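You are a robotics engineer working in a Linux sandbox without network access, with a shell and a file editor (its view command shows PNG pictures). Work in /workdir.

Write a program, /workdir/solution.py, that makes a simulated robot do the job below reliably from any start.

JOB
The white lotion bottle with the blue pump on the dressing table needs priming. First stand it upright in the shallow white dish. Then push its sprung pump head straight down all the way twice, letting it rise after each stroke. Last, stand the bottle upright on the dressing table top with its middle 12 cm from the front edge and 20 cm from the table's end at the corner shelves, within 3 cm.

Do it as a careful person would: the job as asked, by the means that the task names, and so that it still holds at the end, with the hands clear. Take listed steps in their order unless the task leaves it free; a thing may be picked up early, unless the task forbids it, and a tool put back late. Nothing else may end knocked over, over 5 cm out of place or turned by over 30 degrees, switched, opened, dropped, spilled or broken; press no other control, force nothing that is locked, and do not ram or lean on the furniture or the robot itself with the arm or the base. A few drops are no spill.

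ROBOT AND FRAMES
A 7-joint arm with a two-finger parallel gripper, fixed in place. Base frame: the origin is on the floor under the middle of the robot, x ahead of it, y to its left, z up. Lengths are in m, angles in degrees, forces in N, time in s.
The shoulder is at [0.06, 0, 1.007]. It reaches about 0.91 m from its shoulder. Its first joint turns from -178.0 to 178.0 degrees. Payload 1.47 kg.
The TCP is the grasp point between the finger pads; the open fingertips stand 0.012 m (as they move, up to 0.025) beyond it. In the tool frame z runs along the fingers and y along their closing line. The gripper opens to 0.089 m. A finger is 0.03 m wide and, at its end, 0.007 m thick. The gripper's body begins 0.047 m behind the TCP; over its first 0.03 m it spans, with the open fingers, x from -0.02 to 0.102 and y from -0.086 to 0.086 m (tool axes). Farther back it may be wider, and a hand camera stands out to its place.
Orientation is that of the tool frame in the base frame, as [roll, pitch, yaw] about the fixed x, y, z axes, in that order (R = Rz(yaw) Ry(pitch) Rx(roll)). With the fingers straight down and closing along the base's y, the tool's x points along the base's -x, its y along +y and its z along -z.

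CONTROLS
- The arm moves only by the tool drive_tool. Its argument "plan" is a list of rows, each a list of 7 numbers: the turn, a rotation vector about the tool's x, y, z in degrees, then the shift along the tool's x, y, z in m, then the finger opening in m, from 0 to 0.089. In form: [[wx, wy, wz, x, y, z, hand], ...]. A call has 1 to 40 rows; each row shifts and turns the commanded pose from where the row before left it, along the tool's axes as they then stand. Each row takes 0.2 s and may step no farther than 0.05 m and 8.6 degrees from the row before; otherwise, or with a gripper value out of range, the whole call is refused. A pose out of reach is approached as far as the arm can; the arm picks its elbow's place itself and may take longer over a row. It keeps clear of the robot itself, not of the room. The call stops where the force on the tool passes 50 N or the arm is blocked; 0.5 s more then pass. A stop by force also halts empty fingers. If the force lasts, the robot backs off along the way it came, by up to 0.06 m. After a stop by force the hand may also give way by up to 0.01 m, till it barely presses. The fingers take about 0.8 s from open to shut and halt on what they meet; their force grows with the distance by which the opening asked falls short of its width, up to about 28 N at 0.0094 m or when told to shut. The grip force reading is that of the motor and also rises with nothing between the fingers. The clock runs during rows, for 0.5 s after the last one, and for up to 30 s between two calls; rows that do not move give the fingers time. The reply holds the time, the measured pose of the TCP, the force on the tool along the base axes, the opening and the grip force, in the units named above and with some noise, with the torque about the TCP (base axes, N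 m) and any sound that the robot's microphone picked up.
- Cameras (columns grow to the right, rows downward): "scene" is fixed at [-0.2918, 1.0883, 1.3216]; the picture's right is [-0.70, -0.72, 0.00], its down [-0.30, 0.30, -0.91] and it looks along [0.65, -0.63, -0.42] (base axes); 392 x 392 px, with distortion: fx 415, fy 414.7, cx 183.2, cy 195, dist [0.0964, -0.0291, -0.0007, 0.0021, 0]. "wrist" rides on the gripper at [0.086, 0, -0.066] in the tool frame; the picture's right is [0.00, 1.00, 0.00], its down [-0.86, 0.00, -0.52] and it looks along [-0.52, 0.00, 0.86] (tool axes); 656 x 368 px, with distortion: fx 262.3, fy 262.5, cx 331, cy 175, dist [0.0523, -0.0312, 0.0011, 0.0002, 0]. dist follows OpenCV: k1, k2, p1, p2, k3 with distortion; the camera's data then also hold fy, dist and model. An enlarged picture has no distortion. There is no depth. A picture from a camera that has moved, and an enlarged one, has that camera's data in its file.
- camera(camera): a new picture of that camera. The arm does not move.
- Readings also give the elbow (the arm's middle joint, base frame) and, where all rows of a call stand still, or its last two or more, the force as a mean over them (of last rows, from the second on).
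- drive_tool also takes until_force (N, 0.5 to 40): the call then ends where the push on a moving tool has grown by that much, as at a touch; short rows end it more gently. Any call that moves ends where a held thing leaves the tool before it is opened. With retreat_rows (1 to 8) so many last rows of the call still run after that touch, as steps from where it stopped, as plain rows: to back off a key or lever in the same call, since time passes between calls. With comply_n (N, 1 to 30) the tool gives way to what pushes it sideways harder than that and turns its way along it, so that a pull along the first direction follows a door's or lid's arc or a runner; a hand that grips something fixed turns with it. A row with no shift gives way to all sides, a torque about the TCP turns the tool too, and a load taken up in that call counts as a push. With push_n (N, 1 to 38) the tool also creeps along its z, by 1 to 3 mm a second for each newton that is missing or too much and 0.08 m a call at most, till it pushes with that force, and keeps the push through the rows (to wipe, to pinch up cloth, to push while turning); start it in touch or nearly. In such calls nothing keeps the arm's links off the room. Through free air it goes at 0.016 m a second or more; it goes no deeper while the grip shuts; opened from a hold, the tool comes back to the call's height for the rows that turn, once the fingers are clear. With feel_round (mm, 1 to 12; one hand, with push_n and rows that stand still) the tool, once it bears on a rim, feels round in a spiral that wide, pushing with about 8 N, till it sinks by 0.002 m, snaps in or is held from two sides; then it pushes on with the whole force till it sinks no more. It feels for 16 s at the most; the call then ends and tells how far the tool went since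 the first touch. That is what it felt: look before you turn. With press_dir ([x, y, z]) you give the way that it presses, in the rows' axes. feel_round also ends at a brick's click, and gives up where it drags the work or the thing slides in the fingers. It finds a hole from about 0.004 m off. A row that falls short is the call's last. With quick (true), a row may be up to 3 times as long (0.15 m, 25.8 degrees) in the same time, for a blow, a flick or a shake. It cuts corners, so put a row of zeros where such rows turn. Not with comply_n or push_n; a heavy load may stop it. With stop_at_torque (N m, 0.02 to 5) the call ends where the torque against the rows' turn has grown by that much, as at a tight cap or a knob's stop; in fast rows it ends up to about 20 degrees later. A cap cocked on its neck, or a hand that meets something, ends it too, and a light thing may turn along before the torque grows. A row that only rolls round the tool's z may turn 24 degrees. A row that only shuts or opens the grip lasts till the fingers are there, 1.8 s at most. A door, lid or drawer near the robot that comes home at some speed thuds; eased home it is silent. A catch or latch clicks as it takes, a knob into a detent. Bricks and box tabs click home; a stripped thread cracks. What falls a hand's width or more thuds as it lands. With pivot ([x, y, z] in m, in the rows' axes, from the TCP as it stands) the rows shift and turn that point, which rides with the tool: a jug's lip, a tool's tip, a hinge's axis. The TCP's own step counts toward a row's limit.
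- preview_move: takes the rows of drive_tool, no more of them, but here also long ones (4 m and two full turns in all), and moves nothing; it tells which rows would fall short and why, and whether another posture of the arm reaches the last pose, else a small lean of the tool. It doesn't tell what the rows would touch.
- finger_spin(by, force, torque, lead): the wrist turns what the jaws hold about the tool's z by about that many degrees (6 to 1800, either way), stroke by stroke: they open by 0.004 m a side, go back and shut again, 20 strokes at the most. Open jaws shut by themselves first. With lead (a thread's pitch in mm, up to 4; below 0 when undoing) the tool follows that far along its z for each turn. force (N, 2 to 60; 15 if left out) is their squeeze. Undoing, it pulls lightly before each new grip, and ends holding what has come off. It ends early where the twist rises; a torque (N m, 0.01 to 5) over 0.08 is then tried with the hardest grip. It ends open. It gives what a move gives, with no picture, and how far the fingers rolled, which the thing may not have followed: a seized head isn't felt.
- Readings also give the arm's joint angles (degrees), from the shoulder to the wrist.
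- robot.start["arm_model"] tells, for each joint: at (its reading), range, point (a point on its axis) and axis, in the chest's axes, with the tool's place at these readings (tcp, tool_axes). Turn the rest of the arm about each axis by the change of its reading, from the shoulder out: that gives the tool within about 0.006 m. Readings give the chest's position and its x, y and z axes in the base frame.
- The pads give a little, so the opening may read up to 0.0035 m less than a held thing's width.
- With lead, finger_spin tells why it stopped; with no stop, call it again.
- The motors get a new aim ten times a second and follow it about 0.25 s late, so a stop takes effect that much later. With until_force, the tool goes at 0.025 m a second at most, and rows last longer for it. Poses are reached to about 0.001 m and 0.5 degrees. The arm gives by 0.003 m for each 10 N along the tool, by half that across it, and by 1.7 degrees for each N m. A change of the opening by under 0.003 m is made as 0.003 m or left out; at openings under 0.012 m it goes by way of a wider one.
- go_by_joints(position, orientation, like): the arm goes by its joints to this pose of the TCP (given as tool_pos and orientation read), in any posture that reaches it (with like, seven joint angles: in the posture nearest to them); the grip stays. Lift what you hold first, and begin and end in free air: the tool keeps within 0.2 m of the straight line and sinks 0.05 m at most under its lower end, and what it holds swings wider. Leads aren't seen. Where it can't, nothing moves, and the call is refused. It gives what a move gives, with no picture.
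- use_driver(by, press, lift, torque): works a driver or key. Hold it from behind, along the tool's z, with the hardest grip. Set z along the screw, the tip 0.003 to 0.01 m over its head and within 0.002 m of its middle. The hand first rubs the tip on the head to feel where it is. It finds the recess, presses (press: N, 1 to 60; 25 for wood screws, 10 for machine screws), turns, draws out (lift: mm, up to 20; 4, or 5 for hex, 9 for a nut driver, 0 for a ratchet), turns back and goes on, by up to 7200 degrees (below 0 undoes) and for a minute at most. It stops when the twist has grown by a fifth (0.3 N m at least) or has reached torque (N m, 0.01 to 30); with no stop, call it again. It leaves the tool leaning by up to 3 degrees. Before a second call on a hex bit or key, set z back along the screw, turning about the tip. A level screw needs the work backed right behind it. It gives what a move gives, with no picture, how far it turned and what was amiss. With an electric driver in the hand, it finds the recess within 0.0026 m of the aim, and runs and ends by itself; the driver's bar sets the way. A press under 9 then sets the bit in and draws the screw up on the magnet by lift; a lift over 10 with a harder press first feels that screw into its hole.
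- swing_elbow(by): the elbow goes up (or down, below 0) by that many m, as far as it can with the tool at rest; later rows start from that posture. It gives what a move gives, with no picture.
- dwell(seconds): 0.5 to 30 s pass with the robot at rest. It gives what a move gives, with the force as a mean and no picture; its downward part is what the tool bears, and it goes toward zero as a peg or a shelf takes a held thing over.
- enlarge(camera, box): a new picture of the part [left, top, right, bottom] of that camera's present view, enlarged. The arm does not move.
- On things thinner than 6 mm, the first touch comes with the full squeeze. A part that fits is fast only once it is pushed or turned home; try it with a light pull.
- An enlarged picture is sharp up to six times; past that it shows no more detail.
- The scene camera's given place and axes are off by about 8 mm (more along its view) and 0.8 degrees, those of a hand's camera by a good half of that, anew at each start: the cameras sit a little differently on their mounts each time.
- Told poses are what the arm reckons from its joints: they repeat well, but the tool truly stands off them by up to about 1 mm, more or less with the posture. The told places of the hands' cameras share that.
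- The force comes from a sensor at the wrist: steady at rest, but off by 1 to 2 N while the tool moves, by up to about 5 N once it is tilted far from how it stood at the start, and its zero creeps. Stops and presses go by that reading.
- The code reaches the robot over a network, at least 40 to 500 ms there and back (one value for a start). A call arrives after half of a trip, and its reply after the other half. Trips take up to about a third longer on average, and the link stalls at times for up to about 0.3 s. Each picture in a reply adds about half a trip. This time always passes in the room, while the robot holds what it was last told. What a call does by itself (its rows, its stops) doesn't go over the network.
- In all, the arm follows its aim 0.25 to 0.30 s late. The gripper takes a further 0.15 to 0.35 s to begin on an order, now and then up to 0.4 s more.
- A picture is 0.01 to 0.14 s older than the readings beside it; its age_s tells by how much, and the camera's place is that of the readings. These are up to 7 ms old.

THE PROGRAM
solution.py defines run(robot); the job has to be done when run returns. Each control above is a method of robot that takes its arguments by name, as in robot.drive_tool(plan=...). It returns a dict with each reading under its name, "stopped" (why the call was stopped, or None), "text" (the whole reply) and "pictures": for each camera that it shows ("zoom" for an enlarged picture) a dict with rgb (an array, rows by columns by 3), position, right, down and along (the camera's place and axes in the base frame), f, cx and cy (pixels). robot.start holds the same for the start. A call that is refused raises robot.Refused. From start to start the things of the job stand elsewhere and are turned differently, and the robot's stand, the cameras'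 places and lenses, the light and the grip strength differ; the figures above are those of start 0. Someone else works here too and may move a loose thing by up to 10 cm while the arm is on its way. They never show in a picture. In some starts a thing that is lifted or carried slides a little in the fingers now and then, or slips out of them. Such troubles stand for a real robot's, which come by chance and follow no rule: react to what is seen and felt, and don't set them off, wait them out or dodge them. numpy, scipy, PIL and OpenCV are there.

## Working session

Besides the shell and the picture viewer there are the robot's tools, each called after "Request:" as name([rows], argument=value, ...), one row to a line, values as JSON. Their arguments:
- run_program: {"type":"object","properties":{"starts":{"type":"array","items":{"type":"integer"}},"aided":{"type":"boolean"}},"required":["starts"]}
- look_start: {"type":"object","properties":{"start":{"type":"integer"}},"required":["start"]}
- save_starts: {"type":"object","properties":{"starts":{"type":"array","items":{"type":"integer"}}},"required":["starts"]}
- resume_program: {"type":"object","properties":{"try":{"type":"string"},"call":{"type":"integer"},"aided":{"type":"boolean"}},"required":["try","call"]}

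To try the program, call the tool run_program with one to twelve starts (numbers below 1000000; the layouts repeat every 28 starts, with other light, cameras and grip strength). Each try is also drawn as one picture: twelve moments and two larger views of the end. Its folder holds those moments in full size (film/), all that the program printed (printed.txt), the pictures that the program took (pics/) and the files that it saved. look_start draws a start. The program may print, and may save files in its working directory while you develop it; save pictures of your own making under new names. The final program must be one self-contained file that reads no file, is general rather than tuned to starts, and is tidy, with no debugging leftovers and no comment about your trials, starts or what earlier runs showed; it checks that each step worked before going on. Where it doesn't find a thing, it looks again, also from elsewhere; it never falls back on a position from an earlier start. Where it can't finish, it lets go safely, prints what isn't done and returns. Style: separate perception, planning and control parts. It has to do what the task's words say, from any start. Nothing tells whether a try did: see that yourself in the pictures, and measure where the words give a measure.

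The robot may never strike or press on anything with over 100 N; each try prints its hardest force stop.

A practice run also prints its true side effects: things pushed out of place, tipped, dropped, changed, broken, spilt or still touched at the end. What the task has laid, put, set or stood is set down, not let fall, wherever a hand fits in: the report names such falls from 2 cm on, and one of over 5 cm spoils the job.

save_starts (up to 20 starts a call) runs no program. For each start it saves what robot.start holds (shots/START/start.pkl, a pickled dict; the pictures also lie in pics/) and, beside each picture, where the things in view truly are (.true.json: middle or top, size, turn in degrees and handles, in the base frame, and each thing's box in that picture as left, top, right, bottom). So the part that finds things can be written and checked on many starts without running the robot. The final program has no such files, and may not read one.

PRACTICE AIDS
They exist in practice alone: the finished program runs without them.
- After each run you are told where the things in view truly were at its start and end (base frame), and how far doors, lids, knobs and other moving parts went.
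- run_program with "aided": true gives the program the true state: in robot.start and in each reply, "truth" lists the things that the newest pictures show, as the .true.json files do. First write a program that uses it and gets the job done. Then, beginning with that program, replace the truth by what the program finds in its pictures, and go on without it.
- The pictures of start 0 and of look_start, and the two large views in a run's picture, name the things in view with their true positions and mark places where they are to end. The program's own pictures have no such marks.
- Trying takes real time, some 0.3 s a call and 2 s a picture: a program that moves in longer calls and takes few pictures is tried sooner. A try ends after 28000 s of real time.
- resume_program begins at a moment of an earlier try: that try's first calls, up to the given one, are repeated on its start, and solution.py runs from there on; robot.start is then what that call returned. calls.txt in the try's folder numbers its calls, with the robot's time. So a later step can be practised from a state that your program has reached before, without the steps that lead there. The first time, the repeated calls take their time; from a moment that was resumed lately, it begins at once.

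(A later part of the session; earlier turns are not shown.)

View /workdir/dev/m.png

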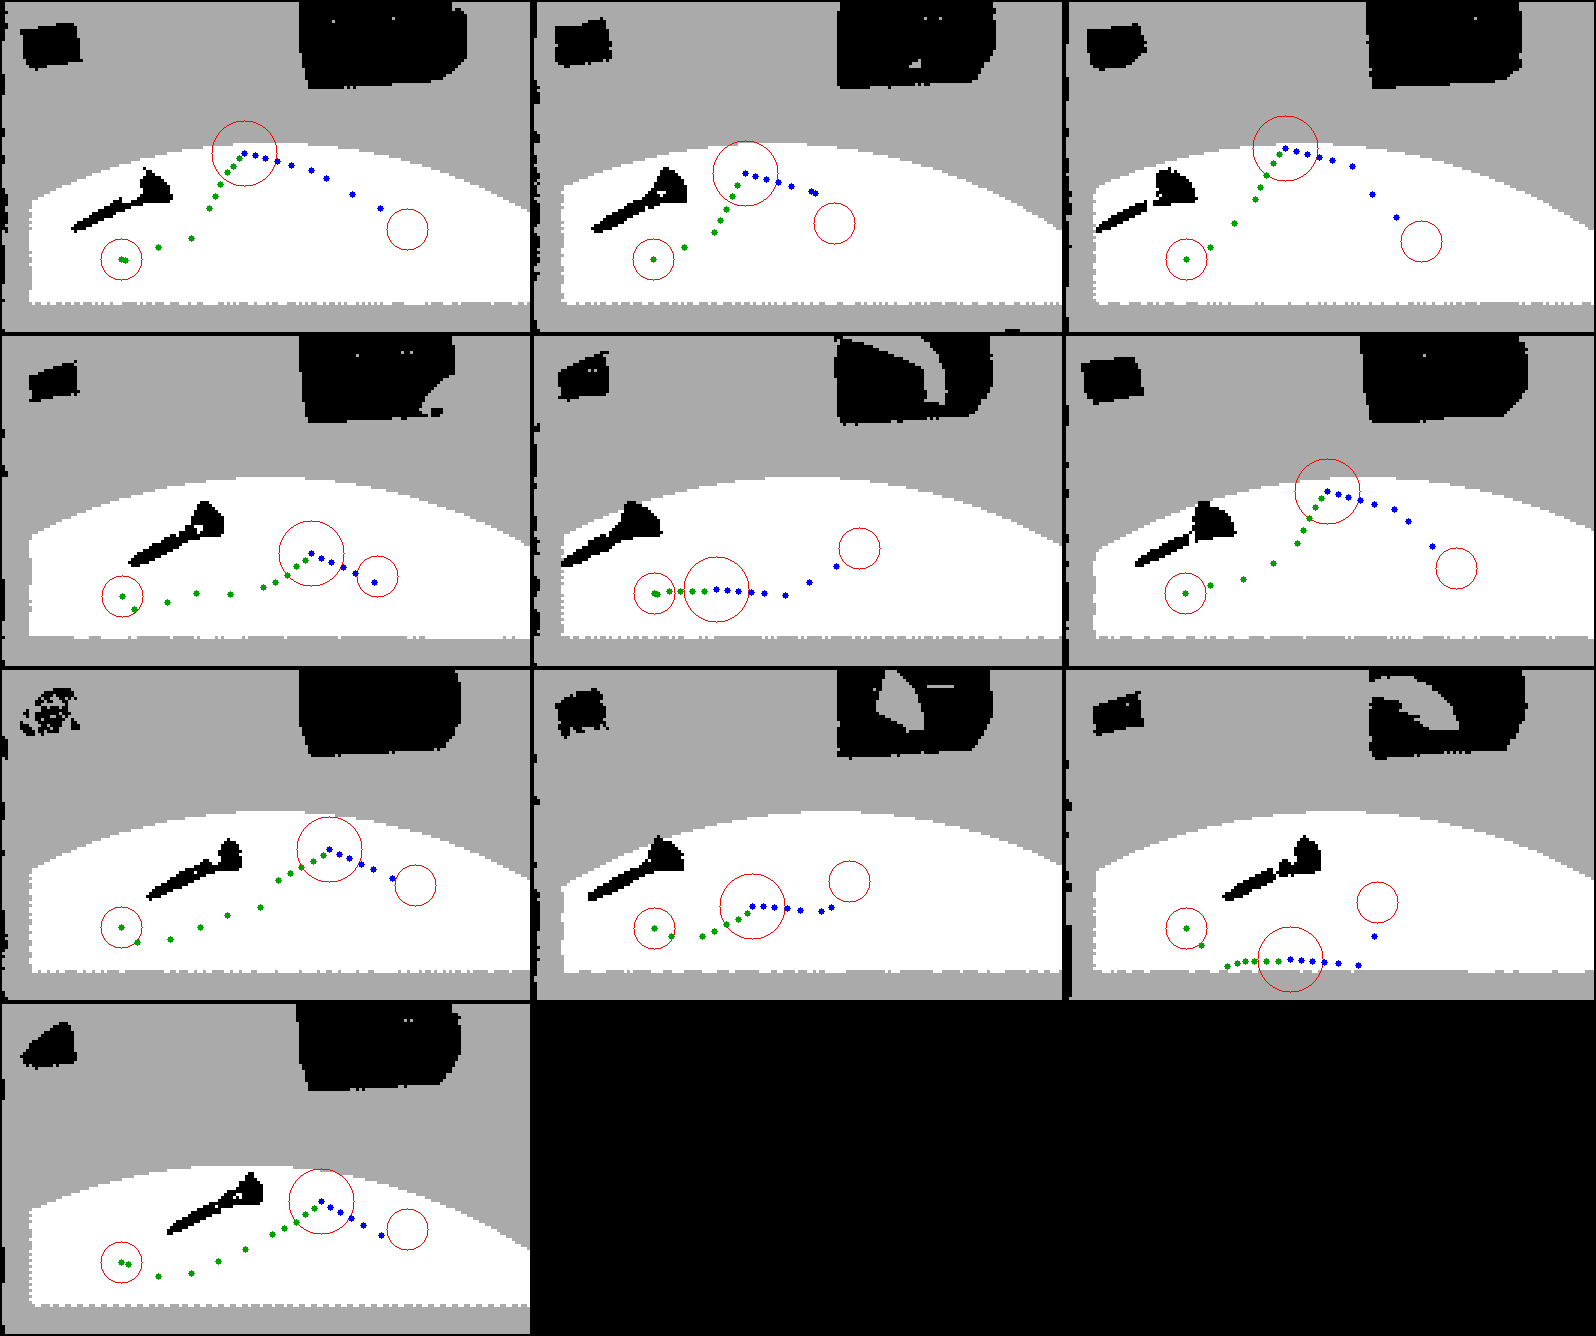

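```bash
cd /workdir && ls && wc -l src/*.py solution.py && cat src/a_head.py src/b_core.py
```

```text
dev
pics
runs
shots
solution.py
src
start0
    50 src/a_head.py
   251 src/b_core.py
   287 src/c_find.py
   156 src/d_plan.py
    72 src/e_ctrl.py
   274 src/f_job.py
  1128 solution.py
  2218 total
"""Prime a lotion pump bottle: stand it in the dish, pump twice, stand it at its place.

Parts: known sizes, perception (hand camera), planning, control, and the job itself.
Lengths are in m, angles in degrees and forces in N, all in the robot's base frame.
"""
from dataclasses import dataclass

import cv2
import numpy as np
from scipy.sparse import coo_matrix
from scipy.sparse.csgraph import dijkstra
from scipy.spatial.transform import Rotation

# ======================================================================================
# Known sizes
# ======================================================================================

UP = np.array([0.0, 0.0, 1.0])
SHOULDER = np.array([0.06, 0.0])

TABLE_Z = 0.735
TABLE_THICKNESS = 0.028
TABLE_LENGTH, TABLE_DEPTH = 0.88, 0.55
PLACE_FROM_END, PLACE_FROM_FRONT, PLACE_TOLERANCE = 0.20, 0.12, 0.03

DISH_RADIUS, DISH_HEIGHT, DISH_FLOOR = 0.055, 0.024, 0.008
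DISH_RIM = (0.054, 0.0232)

BOTTLE_RADIUS, PUMP_TOP, PUMP_TRAVEL, NOZZLE_LENGTH = 0.036, 0.205, 0.013, 0.045
# (radius, height) of the bottle's outline, from its foot to the top of its collar.
BOTTLE_PROFILE = np.array([
    (0.0, 0.0), (0.030, 0.0), (0.034, 0.004), (0.036, 0.012), (0.036, 0.117), (0.0345, 0.124),
    (0.0315, 0.1286), (0.0214, 0.1386), (0.015, 0.1453), (0.0133, 0.149), (0.0133, 0.158),
    (0.0161, 0.158), (0.0161, 0.1717), (0.0, 0.177)])

OPEN, SHUT = 0.089, 0.0
# Straight edges of one open finger as the hand camera sees them, in the tool frame.
FINGER_EDGES = np.array([
    [(0.015, 0.0465, 0.0111), (0.015, 0.0500, 0.0111)],
    [(0.010, 0.0440, 0.011), (-0.010, 0.0440, 0.011)],
    [(-0.015, 0.0447, 0.005), (-0.015, 0.0447, -0.020)],
    [(0.015, 0.0518, 0.009), (0.015, 0.0518, 0.000)],
    [(0.015, 0.0527, -0.006), (0.015, 0.0527, -0.020)]])
CAMERA_PLACE = np.array([0.086, 0.0, -0.066])
CAMERA_AXES = np.array([(0.0, 1.0, 0.0), (-0.8557, 0.0, -0.5175), (-0.5175, 0.0, 0.8557)])
MOUNT_SPREAD = np.array([0.006, 0.006, 0.006, 0.004, 0.004, 0.004])
GOOD_FIT = 0.55
MAP_STEP = 0.005




def unit(v):
    return np.asarray(v, float) / np.linalg.norm(v, axis=-1, keepdims=True)


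def at_height(xy, z):
    xy = np.asarray(xy, float)[..., :2]
    return np.concatenate([xy, np.full(xy.shape[:-1] + (1,), z)], axis=-1)


def gap(a, b):
    """Distance between places, seen from above."""
    return np.linalg.norm(np.asarray(a)[..., :2] - np.asarray(b)[..., :2], axis=-1)


def ring(count):
    angle = np.linspace(0, 2 * np.pi, count, endpoint=False)
    return np.column_stack([np.cos(angle), np.sin(angle), np.zeros(count)])


def axes_about(axis):
    """A frame (as columns) whose z is the given axis."""
    x = unit(np.cross(np.eye(3)[np.argmin(np.abs(axis))], axis))
    return np.column_stack([x, np.cross(axis, x), axis])


# ======================================================================================
# Perception
# ======================================================================================

def colour_channels(rgb):
    red, green, blue = np.moveaxis(rgb, 2, 0)
    return (red + green + blue) / 3, red - blue, green - (red + blue) / 2


class View:
    """One picture: its camera, corrected for how it sits on its mount, and its colours."""

    def __init__(self, picture, mount=np.zeros(6)):
        self.told_position = np.array(picture["position"], float)
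        self.told_axes = np.array([picture["right"], picture["down"], picture["along"]], float)
        self.focal = np.array([picture["f"], picture.get("fy", picture["f"])], float)
        self.centre = np.array([picture["cx"], picture["cy"]], float)
        self.dist = np.array(picture.get("dist", np.zeros(5)), float)
        self.set_mount(mount)
        rgb = cv2.GaussianBlur(picture["rgb"].astype(np.float32), (0, 0), 0.7)
        self.light, self.warm, self.green = colour_channels(np.log(rgb + 8))
        self.colour = np.dstack(colour_channels(rgb / np.percentile(rgb, 60))) * np.float32([1, 2.5, 2.5])
        self.size = np.array(self.light.shape[::-1])
        self.blue = (self.warm < -0.7) & (np.abs(self.green) < 0.27)
        self.near_blue = cv2.dilate(((self.warm < -0.35) & (np.abs(self.green) < 0.2)).astype(np.uint8), np.ones((7, 7))) > 0
        self.dark = (self.light < np.percentile(self.light, 80) - 0.95) & ~self.blue

    def set_mount(self, mount):
        """mount: the camera's turn (rad) and shift from its told pose, in its own axes."""
        self.axes = Rotation.from_rotvec(mount[:3]).as_matrix().T @ self.told_axes
        self.position = self.told_position + mount[3:] @ self.told_axes

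    def project(self, points):
        local = (points - self.position) @ self.axes.T
        depth = np.maximum(local[..., 2], 1e-3)
        x, y = np.clip(local[..., 0] / depth, -1.7, 1.7), np.clip(local[..., 1] / depth, -1.2, 1.2)
        k1, k2, p1, p2, k3 = self.dist
        r2 = np.minimum(x * x + y * y, 2.6)
        scale = 1 + r2 * (k1 + r2 * (k2 + r2 * k3))
        bent = np.stack([x * scale + 2 * p1 * x * y + p2 * (r2 + 2 * x * x),
                         y * scale + p1 * (r2 + 2 * y * y) + 2 * p2 * x * y], axis=-1)
        return np.where(local[..., 2:] > 0.01, self.centre + self.focal * bent, -1e3)

    def onto_plane(self, pixels, z):
        """Where the rays through these pixels meet the level plane at height z."""
        matrix = np.array([[self.focal[0], 0, self.centre[0]], [0, self.focal[1], self.centre[1]], [0, 0, 1]])
        flat = cv2.undistortPoints(np.asarray(pixels, float).reshape(-1, 1, 2), matrix, self.dist).reshape(-1, 2)
        rays = np.column_stack([flat, np.ones(len(flat))]) @ self.axes
        return self.position + rays * ((z - self.position[2]) / np.minimum(rays[:, 2], -1e-3))[:, None]

    def contains(self, pixels, margin=1):
        return np.all((pixels >= margin) & (pixels <= self.size - 1 - margin), axis=-1)

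    @staticmethod
    def sample(image, pixels):
        flat = pixels.reshape(-1, 2).astype(np.float32)
        grid = np.resize(flat, (-(-len(flat) // 1024) * 1024, 2)).reshape(-1, 1024, 2)
        values = cv2.remap(image.astype(np.float32), grid, None, cv2.INTER_LINEAR, borderMode=cv2.BORDER_REPLICATE)
        return values.reshape(-1, *image.shape[2:])[:len(flat)].reshape(pixels.shape[:-1] + image.shape[2:])

    def nearest_edges(self, points, tangents, reach, on_dark=False):
        """For points of an outline: the edge pixel nearby, the outline's normal, in view?, found?"""
        pixels = self.project(points)
        along = unit(self.project(points + 1e-4 * tangents) - pixels + 1e-9)
        normals = np.column_stack([along[:, 1], -along[:, 0]])
        steps = np.arange(-reach - 1.5, reach + 1.51, 0.5)
        probe = pixels[:, None] + steps[None, :, None] * normals[:, None]
        profile = sum(self.sample(self.colour[..., 0] if on_dark else self.colour, probe + k * along[:, None])
                      for k in (-1.5, 0, 1.5)).reshape(len(points), len(steps), -1) / 3
        change = np.linalg.norm(profile[:, 4:] - profile[:, :-4], axis=2)
        steps = steps[2:-2]
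        inner = change[:, 1:-1]
        peaks = np.where((inner >= change[:, :-2]) & (inner >= change[:, 2:]), inner, 0)
        best = np.argmax(np.sqrt(peaks) * np.exp(-0.5 * (steps[1:-1] / reach) ** 2), axis=1) + 1
        before, peak, after = (change[np.arange(len(points)), best + k] for k in (-1, 0, 1))
        offset = steps[best] + 0.25 * np.clip((after - before) / np.maximum(2 * peak - before - after, 1e-6), -2, 2)
        seen = self.contains(pixels, 3)
        if not on_dark:
            seen &= sum(self.sample(self.dark, pixels + k * normals) for k in (-2, 2)) < 1.5
        return pixels + offset[:, None] * normals, normals, seen, seen & (peaks.max(axis=1) > 0) & (peak > 0.10)


def solve(residuals, start, mean, spread, scale):
    """Robust least squares on pixel residuals, with a normal prior on the unknowns."""
    x = np.array(start, float)
    for _ in range(4):
        now = residuals(x)
        slopes = np.column_stack([(residuals(x + 1e-3 * step) - now) / 1e-3 for step in np.diag(spread)])
        weighted = slopes * (1 / (1 + (now / scale) ** 2))[:, None]
        x -= spread * np.linalg.solve(weighted.T @ slopes + np.eye(len(x)), weighted.T @ now + (x - mean) / spread)
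    return x


def bottle_outline(eye):
    """Points and tangents of the bottle's visible outline, for an eye in the bottle's own frame."""
    sides = unit(np.diff(BOTTLE_PROFILE, axis=0))
    normals = np.column_stack([sides[:, 1], -sides[:, 0]])
    distance, bearing = np.hypot(*eye[:2]), np.arctan2(eye[1], eye[0])
    parts = []
    for i, ((r, z), (nr, nz)) in enumerate(zip(BOTTLE_PROFILE[:-1], normals)):
        if i > 0:
            turn = np.linspace(-np.pi, np.pi, int(28 + 800 * r), endpoint=False)
            facing = [n[0] * (distance * np.cos(turn) - r) + n[1] * (eye[2] - z) for n in normals[i - 1:i + 1]]
            parts += [(r, z, t, 0, 0, 1) for t in turn[facing[0] * facing[1] < 0]]
        cosine = (r - nz * (eye[2] - z) / nr) / distance if nr > 0.05 else 2
        if abs(cosine) < 1:
            count = max(1, round(np.linalg.norm(BOTTLE_PROFILE[i + 1] - BOTTLE_PROFILE[i]) / (0.004 if r > 0.02 else 0.002)))
            for share in (np.arange(count) + 0.5) / count:
                place = BOTTLE_PROFILE[i] + share * (BOTTLE_PROFILE[i + 1] - BOTTLE_PROFILE[i])
                parts += [(*place, sign * np.arccos(cosine), *sides[i], 0) for sign in (-1, 1)]
    r, z, turn, outward, upward, around = np.array(parts).T
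    c, s = np.cos(turn + bearing), np.sin(turn + bearing)
    points = np.column_stack([r * c, r * s, z])
    tangents = np.column_stack([outward * c - around * s, outward * s + around * c, upward])
    keep = ~behind_bottle(points, eye, -0.0003)
    return points[keep], tangents[keep]


def behind_bottle(points, eye, margin):
    """Which points the bottle hides from the eye; all are in the bottle's own frame."""
    track = points[:, None] + unit(eye - points)[:, None] * np.arange(0.002, 0.3, 0.003)[None, :, None]
    radius = np.interp(track[..., 2], BOTTLE_PROFILE[:, 1], BOTTLE_PROFILE[:, 0], left=-1, right=-1)
    return np.any(np.hypot(track[..., 0], track[..., 1]) < radius + margin, axis=1)


@dataclass
class Bottle:
    foot: np.ndarray
    axis: np.ndarray
    support: float = 0.0

    @property
    def lean(self):
        return np.degrees(np.arccos(np.clip(self.axis[2], -1, 1)))

    def point(self, height):
        return self.foot + height * self.axis

    def hides(self, points, eye):
        frame = axes_about(self.axis)
        return behind_bottle((points - self.foot) @ frame, (eye - self.foot) @ frame, 0.003)


@dataclass
class Edges:
    """Points of a thing's outline, paired with the edges that a picture shows near them."""
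    view: View
    points: np.ndarray
    pixels: np.ndarray
    normals: np.ndarray
    in_view: float
    count_in_view: int

    @classmethod
    def near(cls, view, points, tangents, reach, usable=True, on_dark=False):
        pixels, normals, seen, found = view.nearest_edges(points, tangents, reach, on_dark)
        seen, found = seen & usable, found & usable
        return cls(view, points[found], pixels[found], normals[found], seen.mean(), seen.sum())

    def misses(self, points):
        return np.sum((self.view.project(points) - self.pixels) * self.normals, axis=1)

    def support(self, points, within):
        """The share of the outline in view that has an edge within so many pixels."""
        return np.sum(np.abs(self.misses(points)) < within) / max(self.count_in_view, 1)


def bottle_edges(view, bottle, reach):
    frame = axes_about(bottle.axis)
    local, tangents = bottle_outline((view.position - bottle.foot) @ frame)
    points = bottle.foot + local @ frame.T
    by_label = (local[:, 2] < 0.11) & (view.sample(view.near_blue, view.project(points)) > 0.5)
    return Edges.near(view, points, tangents @ frame.T, reach, usable=~by_label)


def dish_edges(view, middle, bottle, reach):
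    points = at_height(middle, TABLE_Z + DISH_RIM[1]) + DISH_RIM[0] * ring(120)
    usable = view.sample(view.near_blue, view.project(points)) < 0.5
    if bottle is not None:
        usable &= ~bottle.hides(points, view.position)
    return Edges.near(view, points, np.cross(UP, ring(120)), reach, usable)


def finger_outline():
    points, tangents = [], []
    for start, end in np.concatenate([FINGER_EDGES, FINGER_EDGES * [1, -1, 1]]):
        count = max(5, round(np.linalg.norm(end - start) / 0.0012))
        points += list(np.linspace(start, end, count))
        tangents += [unit(end - start)] * count
    return np.array(points), np.array(tangents)


def fit_bottle(view, guess, shift, rise, lean, reaches=(7, 5, 3, 2, 2)):
    """Fit the bottle's outline; shift, rise and lean say how far it may be from the guess."""
    frame, pivot = axes_about(guess.axis), guess.point(0.12)
    spread = np.array([shift, shift, rise, np.radians(lean), np.radians(lean)])

    def moved(points, x, back=False):
        turn = Rotation.from_rotvec(frame[:, :2] @ x[3:]).as_matrix()
        return pivot + (points - pivot - x[:3]) @ turn if back else pivot + x[:3] + (points - pivot) @ turn.T

    x, bottle = np.zeros(5), Bottle(guess.foot, guess.axis)
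    within = max(1.2, 0.0005 * view.focal[0] / np.linalg.norm(pivot - view.position))
    for reach in reaches:
        edges = bottle_edges(view, bottle, reach)
        if len(edges.points) < 20:
            return Bottle(guess.foot, guess.axis)
        points = moved(edges.points, x, back=True)
        x = solve(lambda y: edges.misses(moved(points, y)), x, np.zeros(5), spread, reach / 3)
        foot, above = moved(np.array([guess.foot, guess.point(1)]), x)
        bottle = Bottle(foot, above - foot, edges.support(moved(points, x), within))
    return bottle


def fit_dish(view, guess, bottle=None, reaches=(7, 4, 2.5, 2)):
    """Fit the dish's rim. Gives its middle, the share of the rim in view and the share of that found."""
    middle = np.array(guess[:2], float)
    for reach in reaches:
        edges = dish_edges(view, middle, bottle, reach)
        if len(edges.points) < 8:
            return middle, edges.in_view, 0.0
        rim = edges.points - at_height(middle, 0)
        middle = solve(lambda y: edges.misses(rim + at_height(y, 0)), middle, guess[:2], np.array([0.01, 0.01]), reach / 3)
    return middle, edges.in_view, edges.support(rim + at_height(middle, 0), 1.0)
```

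```bash
cd /workdir && cat src/c_find.py
```

```text
@dataclass
class Table:
    corner: np.ndarray
    turn: float

    @property
    def axes(self):
        """Rows: along the front edge away from the shelves, and from the front edge to the back."""
        return np.array([[np.cos(self.turn), np.sin(self.turn)], [-np.sin(self.turn), np.cos(self.turn)]])

    def point(self, from_end, from_front):
        return self.corner + np.stack(np.broadcast_arrays(from_end, from_front), axis=-1) @ self.axes

    def local(self, points):
        return (np.asarray(points)[..., :2] - self.corner) @ self.axes.T

    def grid(self, step, beyond=0.0):
        return self.point(*np.meshgrid(np.arange(0, TABLE_LENGTH + beyond, step), np.arange(0, TABLE_DEPTH, step)))


def wood_mask(view):
    """The warm and fairly light pixels: the table top, as against the neutral walls, shelves and floor."""
    warm = cv2.GaussianBlur(view.warm, (0, 0), 1.2)
    plain = ~view.dark & (np.abs(view.green - np.median(view.green)) < 0.08)
    split = np.mean(np.percentile(warm[plain], [10, 90]))
    for _ in range(5):
        split = (np.median(warm[plain & (warm < split)]) + np.median(warm[plain & (warm >= split)])) / 2
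    wood = plain & (warm > split)
    wood &= (view.light > np.median(view.light[wood]) - 0.75) & (warm < np.median(warm[wood]) + 0.3)
    return cv2.erode(wood.astype(np.uint8), np.ones((3, 3))) > 0


def finger_mask(view):
    """The picture's lower parts that the fingers take up."""
    rows, columns = np.indices(view.dark.shape)
    side = np.abs(columns - view.centre[0]) / view.size[0]
    return cv2.dilate((view.dark & (rows > 0.55 * view.size[1]) & (side > 0.10) & (side < 0.42)
                       & (side - 0.25 < 1.2 * (rows / view.size[1] - 0.7) + 0.12)).astype(np.uint8), np.ones((5, 5))) > 0


def find_table(views):
    """The table's front corner at the shelves and its turn; None unless both edges there are seen."""
    step, strip = 0.01, 6
    span = np.arange(-1.3, 1.3, step)
    floor = at_height(np.stack(np.meshgrid(span, span), axis=-1), TABLE_Z)
    masks = [np.where(finger_mask(view), 0, np.where(wood_mask(view), 1.0, -1.0)) for view in views]
    votes = 0
    for view, mask in zip(views, masks):
        pixels = view.project(floor)
        votes = votes + view.sample(mask, pixels) * view.contains(pixels)
    votes = np.clip(votes, -1, 1).astype(np.float32)
    length, depth = round(TABLE_LENGTH / step), round(TABLE_DEPTH / step)
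    pattern = np.zeros((depth + strip, length + strip), np.float32)
    pattern[:2 * strip, strip:] = pattern[strip:, :2 * strip] = 1
    pattern[:strip] = pattern[:, :strip] = -1
    middle, best = 1.3 / step, (-np.inf, None)
    for turn in np.arange(-180, 180, 2.0):
        turned = cv2.warpAffine(votes, cv2.getRotationMatrix2D((middle, middle), turn, 1), votes.shape)
        _, score, _, place = cv2.minMaxLoc(cv2.matchTemplate(turned, pattern, cv2.TM_CCORR)[int(middle):])
        if score > best[0]:
            origin = Table(np.zeros(2), np.radians(turn))
            best = score, Table(origin.point((place[0] + strip - middle) * step, (place[1] + strip) * step), origin.turn)
    return fit_table(views, masks, best[1])


def fit_table(views, masks, table):
    """Fit the front edge and the end edge to where the wood ends in the pictures."""
    for reach in (0.04, 0.02):
        found = {"front": [], "end": []}
        steps = np.arange(-reach, reach, 0.001)
        for view, mask in zip(views, masks):
            eye = table.local(view.position)
            for name, size, k in (("front", TABLE_LENGTH, 1), ("end", TABLE_DEPTH, 0)):
                # From outside, the wood ends at the lower edge of the top's side.
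                z = TABLE_Z - (TABLE_THICKNESS if eye[k] < 0 else 0)
                along, across = np.meshgrid(np.arange(0.02, size - 0.05, 0.01), steps, indexing="ij")
                points = table.point(along, across) if k else table.point(across, along)
                pixels = view.project(at_height(points, z))
                values = view.sample(mask, pixels) * view.contains(pixels)
                cut = np.argmin(np.cumsum(values, axis=1), axis=1)
                clean = np.abs(values - np.sign(np.arange(len(steps)) - cut[:, None] - 0.5)).mean(axis=1) < 0.2
                clean &= (cut > 3) & (cut < len(steps) - 4)
                found[name] += list(points[np.arange(len(cut)), cut][clean] + 0.0005 * table.axes[k])
        if min(map(len, found.values())) < 20:
            return None

        def residuals(x):
            moved = Table(x[:2], x[2])
            return np.r_[moved.local(found["front"])[:, 1], moved.local(found["end"])[:, 0]] / 0.002

        guess = np.r_[table.corner, table.turn]
        x = solve(residuals, guess, guess, np.array([0.05, 0.05, 0.1]), reach / 0.01)
        table = Table(x[:2], x[2])
    return table


def wood_colour(view, table):
    """The usual light, warmth and green of the table top in this picture."""
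    pixels = view.project(at_height(table.grid(0.01), TABLE_Z))
    pixels = pixels[view.contains(pixels)]
    colours = view.sample(np.dstack([view.light, view.warm, view.green]), pixels[view.sample(view.dark, pixels) < 0.5])
    return np.median(colours, axis=0) if len(colours) else np.zeros(3)


def white_mask(view, table):
    """From 0 to 1: how white, as against wooden, each pixel looks."""
    light, warm, green = wood_colour(view, table)
    paler = np.clip((warm - view.warm - 0.03) / 0.08, 0, 1) * (view.warm > warm - 0.45)
    return paler * np.clip((view.light - light + 0.35) / 0.25, 0, 1) * (np.abs(view.green - green) < 0.1)


def best_places(grid, score, count, least):
    """The best scoring places of a grid that lie some way apart."""
    places, score = [], score.copy()
    while len(places) < count and score.max() > least:
        places.append(grid[np.argmax(score)])
        score[gap(grid, places[-1]) < 0.025] = -np.inf
    return places


def find_bottle(view, table):
    """The standing bottle: a blue collar on a white body, with the outline that it should have."""
    grid = table.grid(0.005, beyond=0.1).reshape(-1, 2)
    grid = grid[view.sample(view.blue, view.project(at_height(grid, TABLE_Z + 0.168))) > 0.5]
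    if not len(grid):
        return None
    toward = at_height(unit(view.position[:2] - grid), 0)
    beside = np.cross(UP, toward)
    white = white_mask(view, table)

    def share(mask, spots):
        points = [at_height(grid, TABLE_Z + 0.004 + z) + x * toward + y * beside for x, y, z in spots]
        return view.sample(mask, view.project(np.array(points))).mean(axis=0)

    score = share(view.blue, [(0.012, 0, 0.162), (0, 0.009, 0.166), (0, -0.009, 0.166)])
    score *= share(white, [(0.022, 0, 0.136), (0.033, 0, 0.124), (0, 0.028, 0.126), (0, -0.028, 0.126)])
    score += 0.5 * share(np.maximum(white, view.blue), [(0.018, y, z) for y in (-0.027, 0.027) for z in (0.01, 0.04, 0.08)])
    score -= 0.5 * share(white, [(0, y, z) for y in (-0.045, 0.045) for z in (0.01, 0.05, 0.09)] + [(0.048, 0, 0)] * 2)
    guesses = [Bottle(at_height(place, TABLE_Z + 0.004), UP) for place in best_places(grid, score, 3, 0.6)]
    for lean, reaches in ((0.5, (7, 5, 3, 2, 2)), (6.0, (14, 10, 7, 5, 3, 2, 2))):
        fits = [fit_bottle(view, guess, 0.01, 0.005, lean, reaches) for guess in guesses]
        best = max(fits, key=lambda fit: fit.support, default=None)
        if best is not None and best.support > 0.68:
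            return best
    return None


def find_dish(view, table, bottle):
    """The middle of the dish: a white disc, or the rim round the bottle's foot, of the right size."""
    grid = table.grid(0.005).reshape(-1, 2)
    grid = grid[view.contains(view.project(at_height(grid, TABLE_Z + DISH_HEIGHT)), 10)]
    if not len(grid):
        return None
    white = white_mask(view, table)

    def share(radius):
        return view.sample(white, view.project(at_height(grid, TABLE_Z + DISH_RIM[1])[:, None] + radius * ring(16))).mean(axis=1)

    score = (share(0.02) + 2 * share(DISH_RADIUS - 0.008)) / 3 - share(DISH_RADIUS + 0.009)
    guesses = best_places(grid, score, 4, 0.25) + ([] if bottle is None else [bottle.foot])
    fits = [fit_dish(view, guess, bottle) for guess in guesses]
    good = [(support, middle) for middle, in_view, support in fits if in_view > 0.4 and support > 0.8]
    return max(good, key=lambda fit: fit[0])[1] if good else None


def find_held_bottle(view, last):
    """The bottle between the fingers: where it last was, else slid down; None if it can't be made out."""
    best = None
    for drop in np.r_[0, np.arange(0.003, 0.046, 0.003)]:
        fit = fit_bottle(view, Bottle(last.point(-drop), last.axis), 0.003, 0.005, 2.0, reaches=(14, 9, 6, 4, 3))
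        if best is None or fit.support > best.support:
            best = fit
        if best.support > 0.8:
            break
    return best if best.support > GOOD_FIT else None


def mount_from_fingers(pictures):
    """A first measure of the camera's mount, from pictures of the open hand; also gives the fingers' view."""
    brightest = np.max([cv2.GaussianBlur(picture["rgb"], (0, 0), 0.5) for picture in pictures], axis=0)
    right, down, along = CAMERA_AXES
    view = View(dict(pictures[0], rgb=brightest, position=CAMERA_PLACE, right=right, down=down, along=along))
    points, tangents = finger_outline()
    level = cv2.GaussianBlur(np.exp(np.minimum(view.light, 4.6)), (0, 0), 1.5)
    slope = np.dstack([cv2.Sobel(level, -1, 1, 0), cv2.Sobel(level, -1, 0, 1)])
    run = unit(view.project(points + 1e-4 * tangents) - view.project(points))
    span = np.arange(-0.014, 0.0141, 0.001)
    shifts = np.stack(np.meshgrid(span, span, span[::2]), axis=-1).reshape(-1, 3)
    across = view.sample(slope, view.project(points - (shifts @ CAMERA_AXES)[:, None])) * run[:, ::-1] * [1, -1]
    return np.r_[0, 0, 0, shifts[np.argmax(np.abs(across.sum(axis=2)).mean(axis=1))]], view


def fit_mount(pictures, table):
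    """The camera's mount with which the fingers, the dish and the bottle fit in all these pictures."""
    mount, fingers = mount_from_fingers(pictures)
    views = [View(picture, mount) for picture in pictures]
    bottles = [find_bottle(view, table) for view in views]
    dishes = [find_dish(view, table, bottle) for view, bottle in zip(views, bottles)]
    places = [[None if bottle is None else bottle.foot[:2] for bottle in bottles], dishes]
    newest = [next((place for place in seen[::-1] if place is not None), np.zeros(2)) for seen in places]
    foot_z = TABLE_Z + (DISH_FLOOR if gap(*newest) < 0.03 else 0)
    x = start = np.r_[mount, newest[0], newest[1]]
    for reach in (5, 3, 2):
        fingers.set_mount(x[:6])
        outlines = [(Edges.near(fingers, *finger_outline(), reach, on_dark=True), 0)]
        for i, view in enumerate(views):
            view.set_mount(x[:6])
            for thing in (0, 1):
                if places[thing][i] is not None and gap(places[thing][i], newest[thing]) < 0.02:
                    edges = (dish_edges(view, x[8:], bottles[i], reach) if thing else
                             bottle_edges(view, Bottle(at_height(x[6:8], foot_z), UP), reach))
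                    outlines.append((edges, 1 + thing))

        def residuals(y):
            shifts = at_height(np.r_[0, 0, y[6:] - x[6:]].reshape(3, 2), 0)
            for view in [fingers] + views:
                view.set_mount(y[:6])
            return 0.4 * np.concatenate([edges.misses(edges.points + shifts[thing]) for edges, thing in outlines])

        x = solve(residuals, x, np.r_[np.zeros(6), start[6:]], np.r_[MOUNT_SPREAD, [0.02] * 4], 0.13 * reach)
    return x[:6]


def find_clutter(view, table, bottle, dish):
    """For each cell of the table's grid: does this picture show it, and does a thing lie there?"""
    cells = at_height(table.grid(MAP_STEP), TABLE_Z + 0.006)
    pixels = view.project(cells)
    light, warm, green = wood_colour(view, table)
    odd = (np.abs(view.warm - warm) > 0.3) | (np.abs(view.green - green) > 0.11) | (view.light < light - 0.8)
    odd = (odd | (white_mask(view, table) > 0.9)).astype(np.uint8)
    covered = finger_mask(view).astype(np.uint8)
    shapes = []
    if bottle is not None:
        shapes.append(np.concatenate([bottle.point(z) + (r + 0.006) * ring(24) for r, z in BOTTLE_PROFILE]))
        shapes.append(np.concatenate([bottle.point(z) + NOZZLE_LENGTH * ring(24) for z in (0.18, PUMP_TOP)]))
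    if dish is not None:
        shapes.append(np.concatenate([at_height(dish, TABLE_Z + z) + (DISH_RADIUS + 0.005) * ring(24) for z in (0, DISH_HEIGHT)]))
    for shape in shapes:
        cv2.fillConvexPoly(covered, cv2.convexHull(view.project(shape).astype(np.int32)), 1)
    shown = view.contains(pixels, 2) & (view.sample(covered, pixels) < 0.1) & (gap(cells, view.position) < 0.65)
    taken = cv2.morphologyEx(odd, cv2.MORPH_OPEN, np.ones((3, 3)))
    return shown, view.sample(taken, pixels) > 0.3


class Scene:
    """What the pictures have shown so far: the table, the bottle, the dish and what else lies about."""

    def __init__(self, table, mount):
        self.table, self.mount = table, mount
        self.bottle = self.dish = None
        self.cells = table.grid(MAP_STEP)
        self.taken = np.zeros(self.cells.shape[:2], bool)

    def view(self, picture):
        return View(picture, self.mount)

    def see(self, picture):
        """Take in a picture of the table with the hand open; gives the bottle and the dish that it shows."""
        view = self.view(picture)
        bottle = find_bottle(view, self.table)
        self.bottle = self.bottle if bottle is None else bottle
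        dish = find_dish(view, self.table, self.bottle)
        self.dish = self.dish if dish is None else dish
        shown, taken = find_clutter(view, self.table, self.bottle, self.dish)
        self.taken[shown] = taken[shown]
        if bottle is not None:
            self.taken[gap(self.cells, bottle.foot) < BOTTLE_RADIUS + 0.008] = False
        if dish is not None:
            self.taken[gap(self.cells, dish) < DISH_RADIUS + 0.008] = False
        return {"bottle": None if bottle is None else bottle.foot[:2], "dish": dish}

    def place_of(self, thing):
        if thing == "dish":
            return self.dish
        return None if self.bottle is None else self.bottle.foot[:2]

    def dish_has_moved(self, view, bottle):
        middle, in_view, support = fit_dish(view, self.dish, bottle)
        return in_view > 0.15 and (support < 0.45 or gap(middle, self.dish) > 0.005)

    def in_dish(self, place, within=0.01):
        return self.dish is not None and gap(place, self.dish) < within

    def floor_at(self, place):
        return TABLE_Z + (DISH_FLOOR if self.in_dish(place, 0.02) else 0)
```

```bash
cd /workdir && cat src/d_plan.py src/e_ctrl.py
```

```text
# ======================================================================================
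# Planning
# ======================================================================================

REACH = (0.58, 0.865)
GRIP_HEIGHT, GRIP_BACK, HAND_TILT = 0.087, 0.004, 15.0
CARRY_HEIGHT = 0.037
LONG_STEP, SHORT_STEP = 0.06, 0.024
# The lower edge of the shut fingertips lies so far ahead of and under the TCP.
TIP_AHEAD, TIP_UNDER = 0.0203, 0.021


@dataclass
class Pose:
    position: np.ndarray
    axes: np.ndarray

    def shifted(self, shift):
        return Pose(self.position + shift, self.axes)

    def carry(self, bottle):
        """A bottle given in this frame, in the base frame."""
        return Bottle(self.position + self.axes @ bottle.foot, self.axes @ bottle.axis)

    def grip_on(self, bottle):
        """A bottle given in the base frame, in this frame."""
        return Bottle((bottle.foot - self.position) @ self.axes, bottle.axis @ self.axes)


def outward(place):
    return at_height(unit(np.asarray(place)[:2] - SHOULDER), 0)


def facing(place, back, z, tilt=HAND_TILT):
    """The hand points from the shoulder at a place, from so far back, with its camera on top."""
    ahead, (c, s) = outward(place), (np.cos(np.radians(tilt)), np.sin(np.radians(tilt)))
    nearest = np.interp(z - TABLE_Z, [0.1, 0.27, 0.4], [0.50, 0.44, 0.42])
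    back = min(back, max(gap(place, SHOULDER) - nearest, 0.07))
    x, fingers = s * ahead + c * UP, c * ahead - s * UP
    return Pose(at_height(place, z) - back * ahead, np.column_stack([x, np.cross(fingers, x), fingers]))


def sweep_poses():
    """High looks round the robot, for finding the table."""
    bearings = np.radians([20, 55, -15, 90, -50])
    return [facing(SHOULDER + 0.8 * np.array([np.cos(b), np.sin(b)]), 0.38, TABLE_Z + 0.40) for b in bearings]


def overview_pose(table):
    return facing(table.point(0.34, 0.20), 0.33, TABLE_Z + 0.38, tilt=20)


def look_pose(place):
    return facing(place, 0.16, TABLE_Z + 0.27)


def search_places(table, last):
    """Where to look for a thing: where it last was, to either side of that, then all over the table."""
    places = [] if last is None else [last + side * np.cross(UP, outward(last))[:2] for side in (0, -0.11, 0.11)]
    return places + [table.point(*spot) for spot in ((0.65, 0.22), (0.45, 0.3), (0.2, 0.25), (0.3, 0.08), (0.6, 0.08))]


def holding(grip, foot):
    """The hand's pose with which the held bottle is upright, with its foot at this point."""
    axes = facing(foot, 0, 0).axes
    axes = Rotation.from_rotvec(np.cross(axes @ grip.axis, UP)).as_matrix() @ axes
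    return Pose(foot - axes @ grip.foot, axes)


def grip_is_sound(grip):
    """Whether the fingers still hold the straight part of the bottle, about as they took it."""
    height = -grip.foot @ grip.axis
    tilt = np.degrees(np.arccos(np.clip(grip.axis @ [np.cos(np.radians(HAND_TILT)), 0, -np.sin(np.radians(HAND_TILT))], -1, 1)))
    return height < 0.113 and np.linalg.norm(grip.point(height)) < 0.013 and tilt < 5.0


def pressing(bottle, depth):
    """The shut fingertips so far under the top of the pump at rest; the arm's give is allowed for."""
    return facing(bottle.foot, TIP_AHEAD + 0.08 * max(depth, 0), TABLE_Z + DISH_FLOOR + PUMP_TOP + TIP_UNDER - depth)


def bottoming_force(force, depth):
    """A force that is sure to press the pump home, from what its spring gave at a small depth."""
    return float(np.clip(1.15 * force * PUMP_TRAVEL / max(depth, 0.002) + 7, 12, 44))


class Ground:
    """Where on the table the bottle has room, and the ways between such places."""

    def __init__(self, scene):
        self.scene, self.cells = scene, scene.cells
        clutter = MAP_STEP * cv2.distanceTransform((~scene.taken).astype(np.uint8), cv2.DIST_L2, 5)
        self.room = np.minimum(clutter, gap(self.cells, scene.dish) - DISH_RADIUS) - BOTTLE_RADIUS
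        reach = gap(self.cells, SHOULDER)
        self.allowed = (scene.table.local(self.cells).min(axis=-1) > 0.045) & (reach > REACH[0]) & (reach < REACH[1])
        self.cost = 1 + 3 * np.clip(1 - self.room / 0.035, 0, 1) + 25 * (self.room < 0.008) + 60 * ~self.allowed

    def index(self, place):
        return np.argmin(gap(self.cells, place))

    def room_at(self, place):
        return self.room.flat[self.index(place)]

    def nearest_free(self, place, room):
        """The place itself if the bottle has that much room there, else the nearest that gives it."""
        free = self.allowed & (self.room >= room)
        if free.flat[self.index(place)] or not free.any():
            return np.asarray(place)[:2]
        return self.cells[free][np.argmin(gap(self.cells[free], place))]

    def final_place(self):
        """The place asked for, shifted within its tolerance if something lies close by."""
        asked = self.scene.table.point(PLACE_FROM_END, PLACE_FROM_FRONT)
        shifted = (self.nearest_free(asked, room) for room in (0.012, 0.006, 0.002))
        return next((place for place in shifted if gap(place, asked) < 0.6 * PLACE_TOLERANCE), None)

    def spread_from(self, start):
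        number = np.arange(self.cost.size).reshape(self.cost.shape)
        rows, columns = self.cost.shape
        links = []
        for down, right in ((0, 1), (1, 0), (1, 1), (1, -1), (1, 2), (2, 1), (1, -2), (2, -1)):
            first = number[:rows - down, max(0, -right):columns - max(0, right)].ravel()
            second = first + down * columns + right
            links.append((first, second, np.hypot(down, right) * MAP_STEP * (self.cost.flat[first] + self.cost.flat[second]) / 2))
        first, second, cost = map(np.concatenate, zip(*links))
        graph = coo_matrix((cost, (first, second)), shape=(number.size,) * 2).tocsr()
        return dijkstra(graph, directed=False, indices=self.index(start), return_predecessors=True)

    def stops_along(self, before, goal):
        """Stops on the cheapest way to the goal; they lie closer together where the way passes over things."""
        way = [self.index(goal)]
        while before[way[-1]] >= 0:
            way.append(before[way[-1]])
        points, room = self.cells.reshape(-1, 2)[way[::-1]], self.room.flat[way[::-1]]
        stops, last = [], 0
        for i in range(1, len(points) - 1):
            if gap(points[last], points[i + 1]) > (LONG_STEP if room[last:i + 2].min() > 0.006 else SHORT_STEP):
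                stops.append(points[i])
                last = i
        return stops + [goal]

    def route(self, start, goal):
        return self.stops_along(self.spread_from(start)[1], goal)

    def route_into_dish(self, start):
        """Round other things to a spot from which the camera sees the dish past the bottle, then straight in."""
        dish, (cost, before) = self.scene.dish, self.spread_from(start)
        spots = dish + 0.115 * ring(36)[:, :2]
        off_best = np.abs(np.degrees(np.arccos(np.clip(unit(dish - spots) @ outward(dish)[:2], -1, 1))) - 70)
        cells = [self.index(spot) for spot in spots]
        crowded = (self.room.flat[cells] < 0.008) | ~self.allowed.flat[cells]
        spot = spots[np.argmin(cost[cells] + 0.004 * off_best + 0.5 * (off_best > 30) + 2.0 * crowded)]
        shares = np.array([0.3, 0.5, 0.68, 0.84, 1.0])
        return self.stops_along(before, spot) + list(spot + shares[:, None] * (dish - spot))


# ======================================================================================
# Control
# ======================================================================================

class Unfinished(Exception):
    """A step that can't be done."""


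class Arm:
    """Moves the hand and keeps track of its commanded pose, on which the robot's rows act."""

    def __init__(self, robot):
        self.robot, self.reading, self.opening = robot, robot.start, OPEN
        self.aim = self.measured

    @property
    def measured(self):
        axes = Rotation.from_euler("xyz", self.reading["orientation"], degrees=True).as_matrix()
        return Pose(np.array(self.reading["tool_pos"], float), axes)

    @property
    def lift_force(self):
        return self.reading["contact_force"][2]

    @property
    def grips_bottle(self):
        return self.opening == SHUT and abs(self.reading["grip_width"] - 2 * BOTTLE_RADIUS) < 0.007

    def picture(self):
        return self.robot.camera(camera="wrist")["pictures"]["wrist"]

    def swing_to(self, pose):
        """Go by the joints, into the posture with the elbow up and the hand's camera on top."""
        bearing = np.degrees(np.arctan2(pose.axes[1, 2], pose.axes[0, 2]))
        orientation = Rotation.from_matrix(pose.axes).as_euler("xyz", degrees=True)
        self.reading = self.robot.go_by_joints(position=pose.position.tolist(), orientation=orientation.tolist(),
                                               like=[float(bearing), -30, 0, 150, 0, -15, 0])
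        self.aim = self.measured if self.reading["stopped"] else pose

    def rows(self, start, end, step):
        turn = Rotation.from_matrix(start.axes.T @ end.axes).as_rotvec()
        shift = end.position - start.position
        count = max(1, int(np.ceil(max(np.linalg.norm(shift) / step, np.degrees(np.linalg.norm(turn)) / 7))))
        frames = [start.axes @ Rotation.from_rotvec(turn * i / count).as_matrix() for i in range(count)]
        return [[*np.degrees(turn / count).tolist(), *(shift / count @ frame).tolist(), self.opening] for frame in frames]

    def move(self, *poses, step=0.035, settle=0, opening=None, loaded=False, **stops):
        """Go straight through these poses; False if the move was cut short. loaded: the arm will give way."""
        self.opening = self.opening if opening is None else opening
        rest, plan = [[0.0] * 6 + [self.opening]], []
        for start, end in zip((self.aim,) + poses, poses):
            plan += (rest if plan else []) + self.rows(start, end, step)
        plan += rest * settle
        for first in range(0, len(plan), 40):
            self.reading = self.robot.drive_tool(plan=plan[first:first + 40], **stops)
            if self.reading["stopped"]:
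                self.aim = self.measured
                return False
        self.aim = poses[-1]
        turned = Rotation.from_matrix(self.measured.axes.T @ self.aim.axes).magnitude()
        if not loaded and (np.linalg.norm(self.measured.position - self.aim.position) > 0.003 or turned > np.radians(1.2)):
            self.aim = self.measured
        return True

    def set_fingers(self, opening):
        self.move(self.aim, opening=opening, loaded=True)

    def touch_down(self, pose, force):
        """Go slowly toward the pose till the push has grown by this force; True if it did."""
        return not self.move(pose, step=0.003, loaded=True, until_force=force)
```

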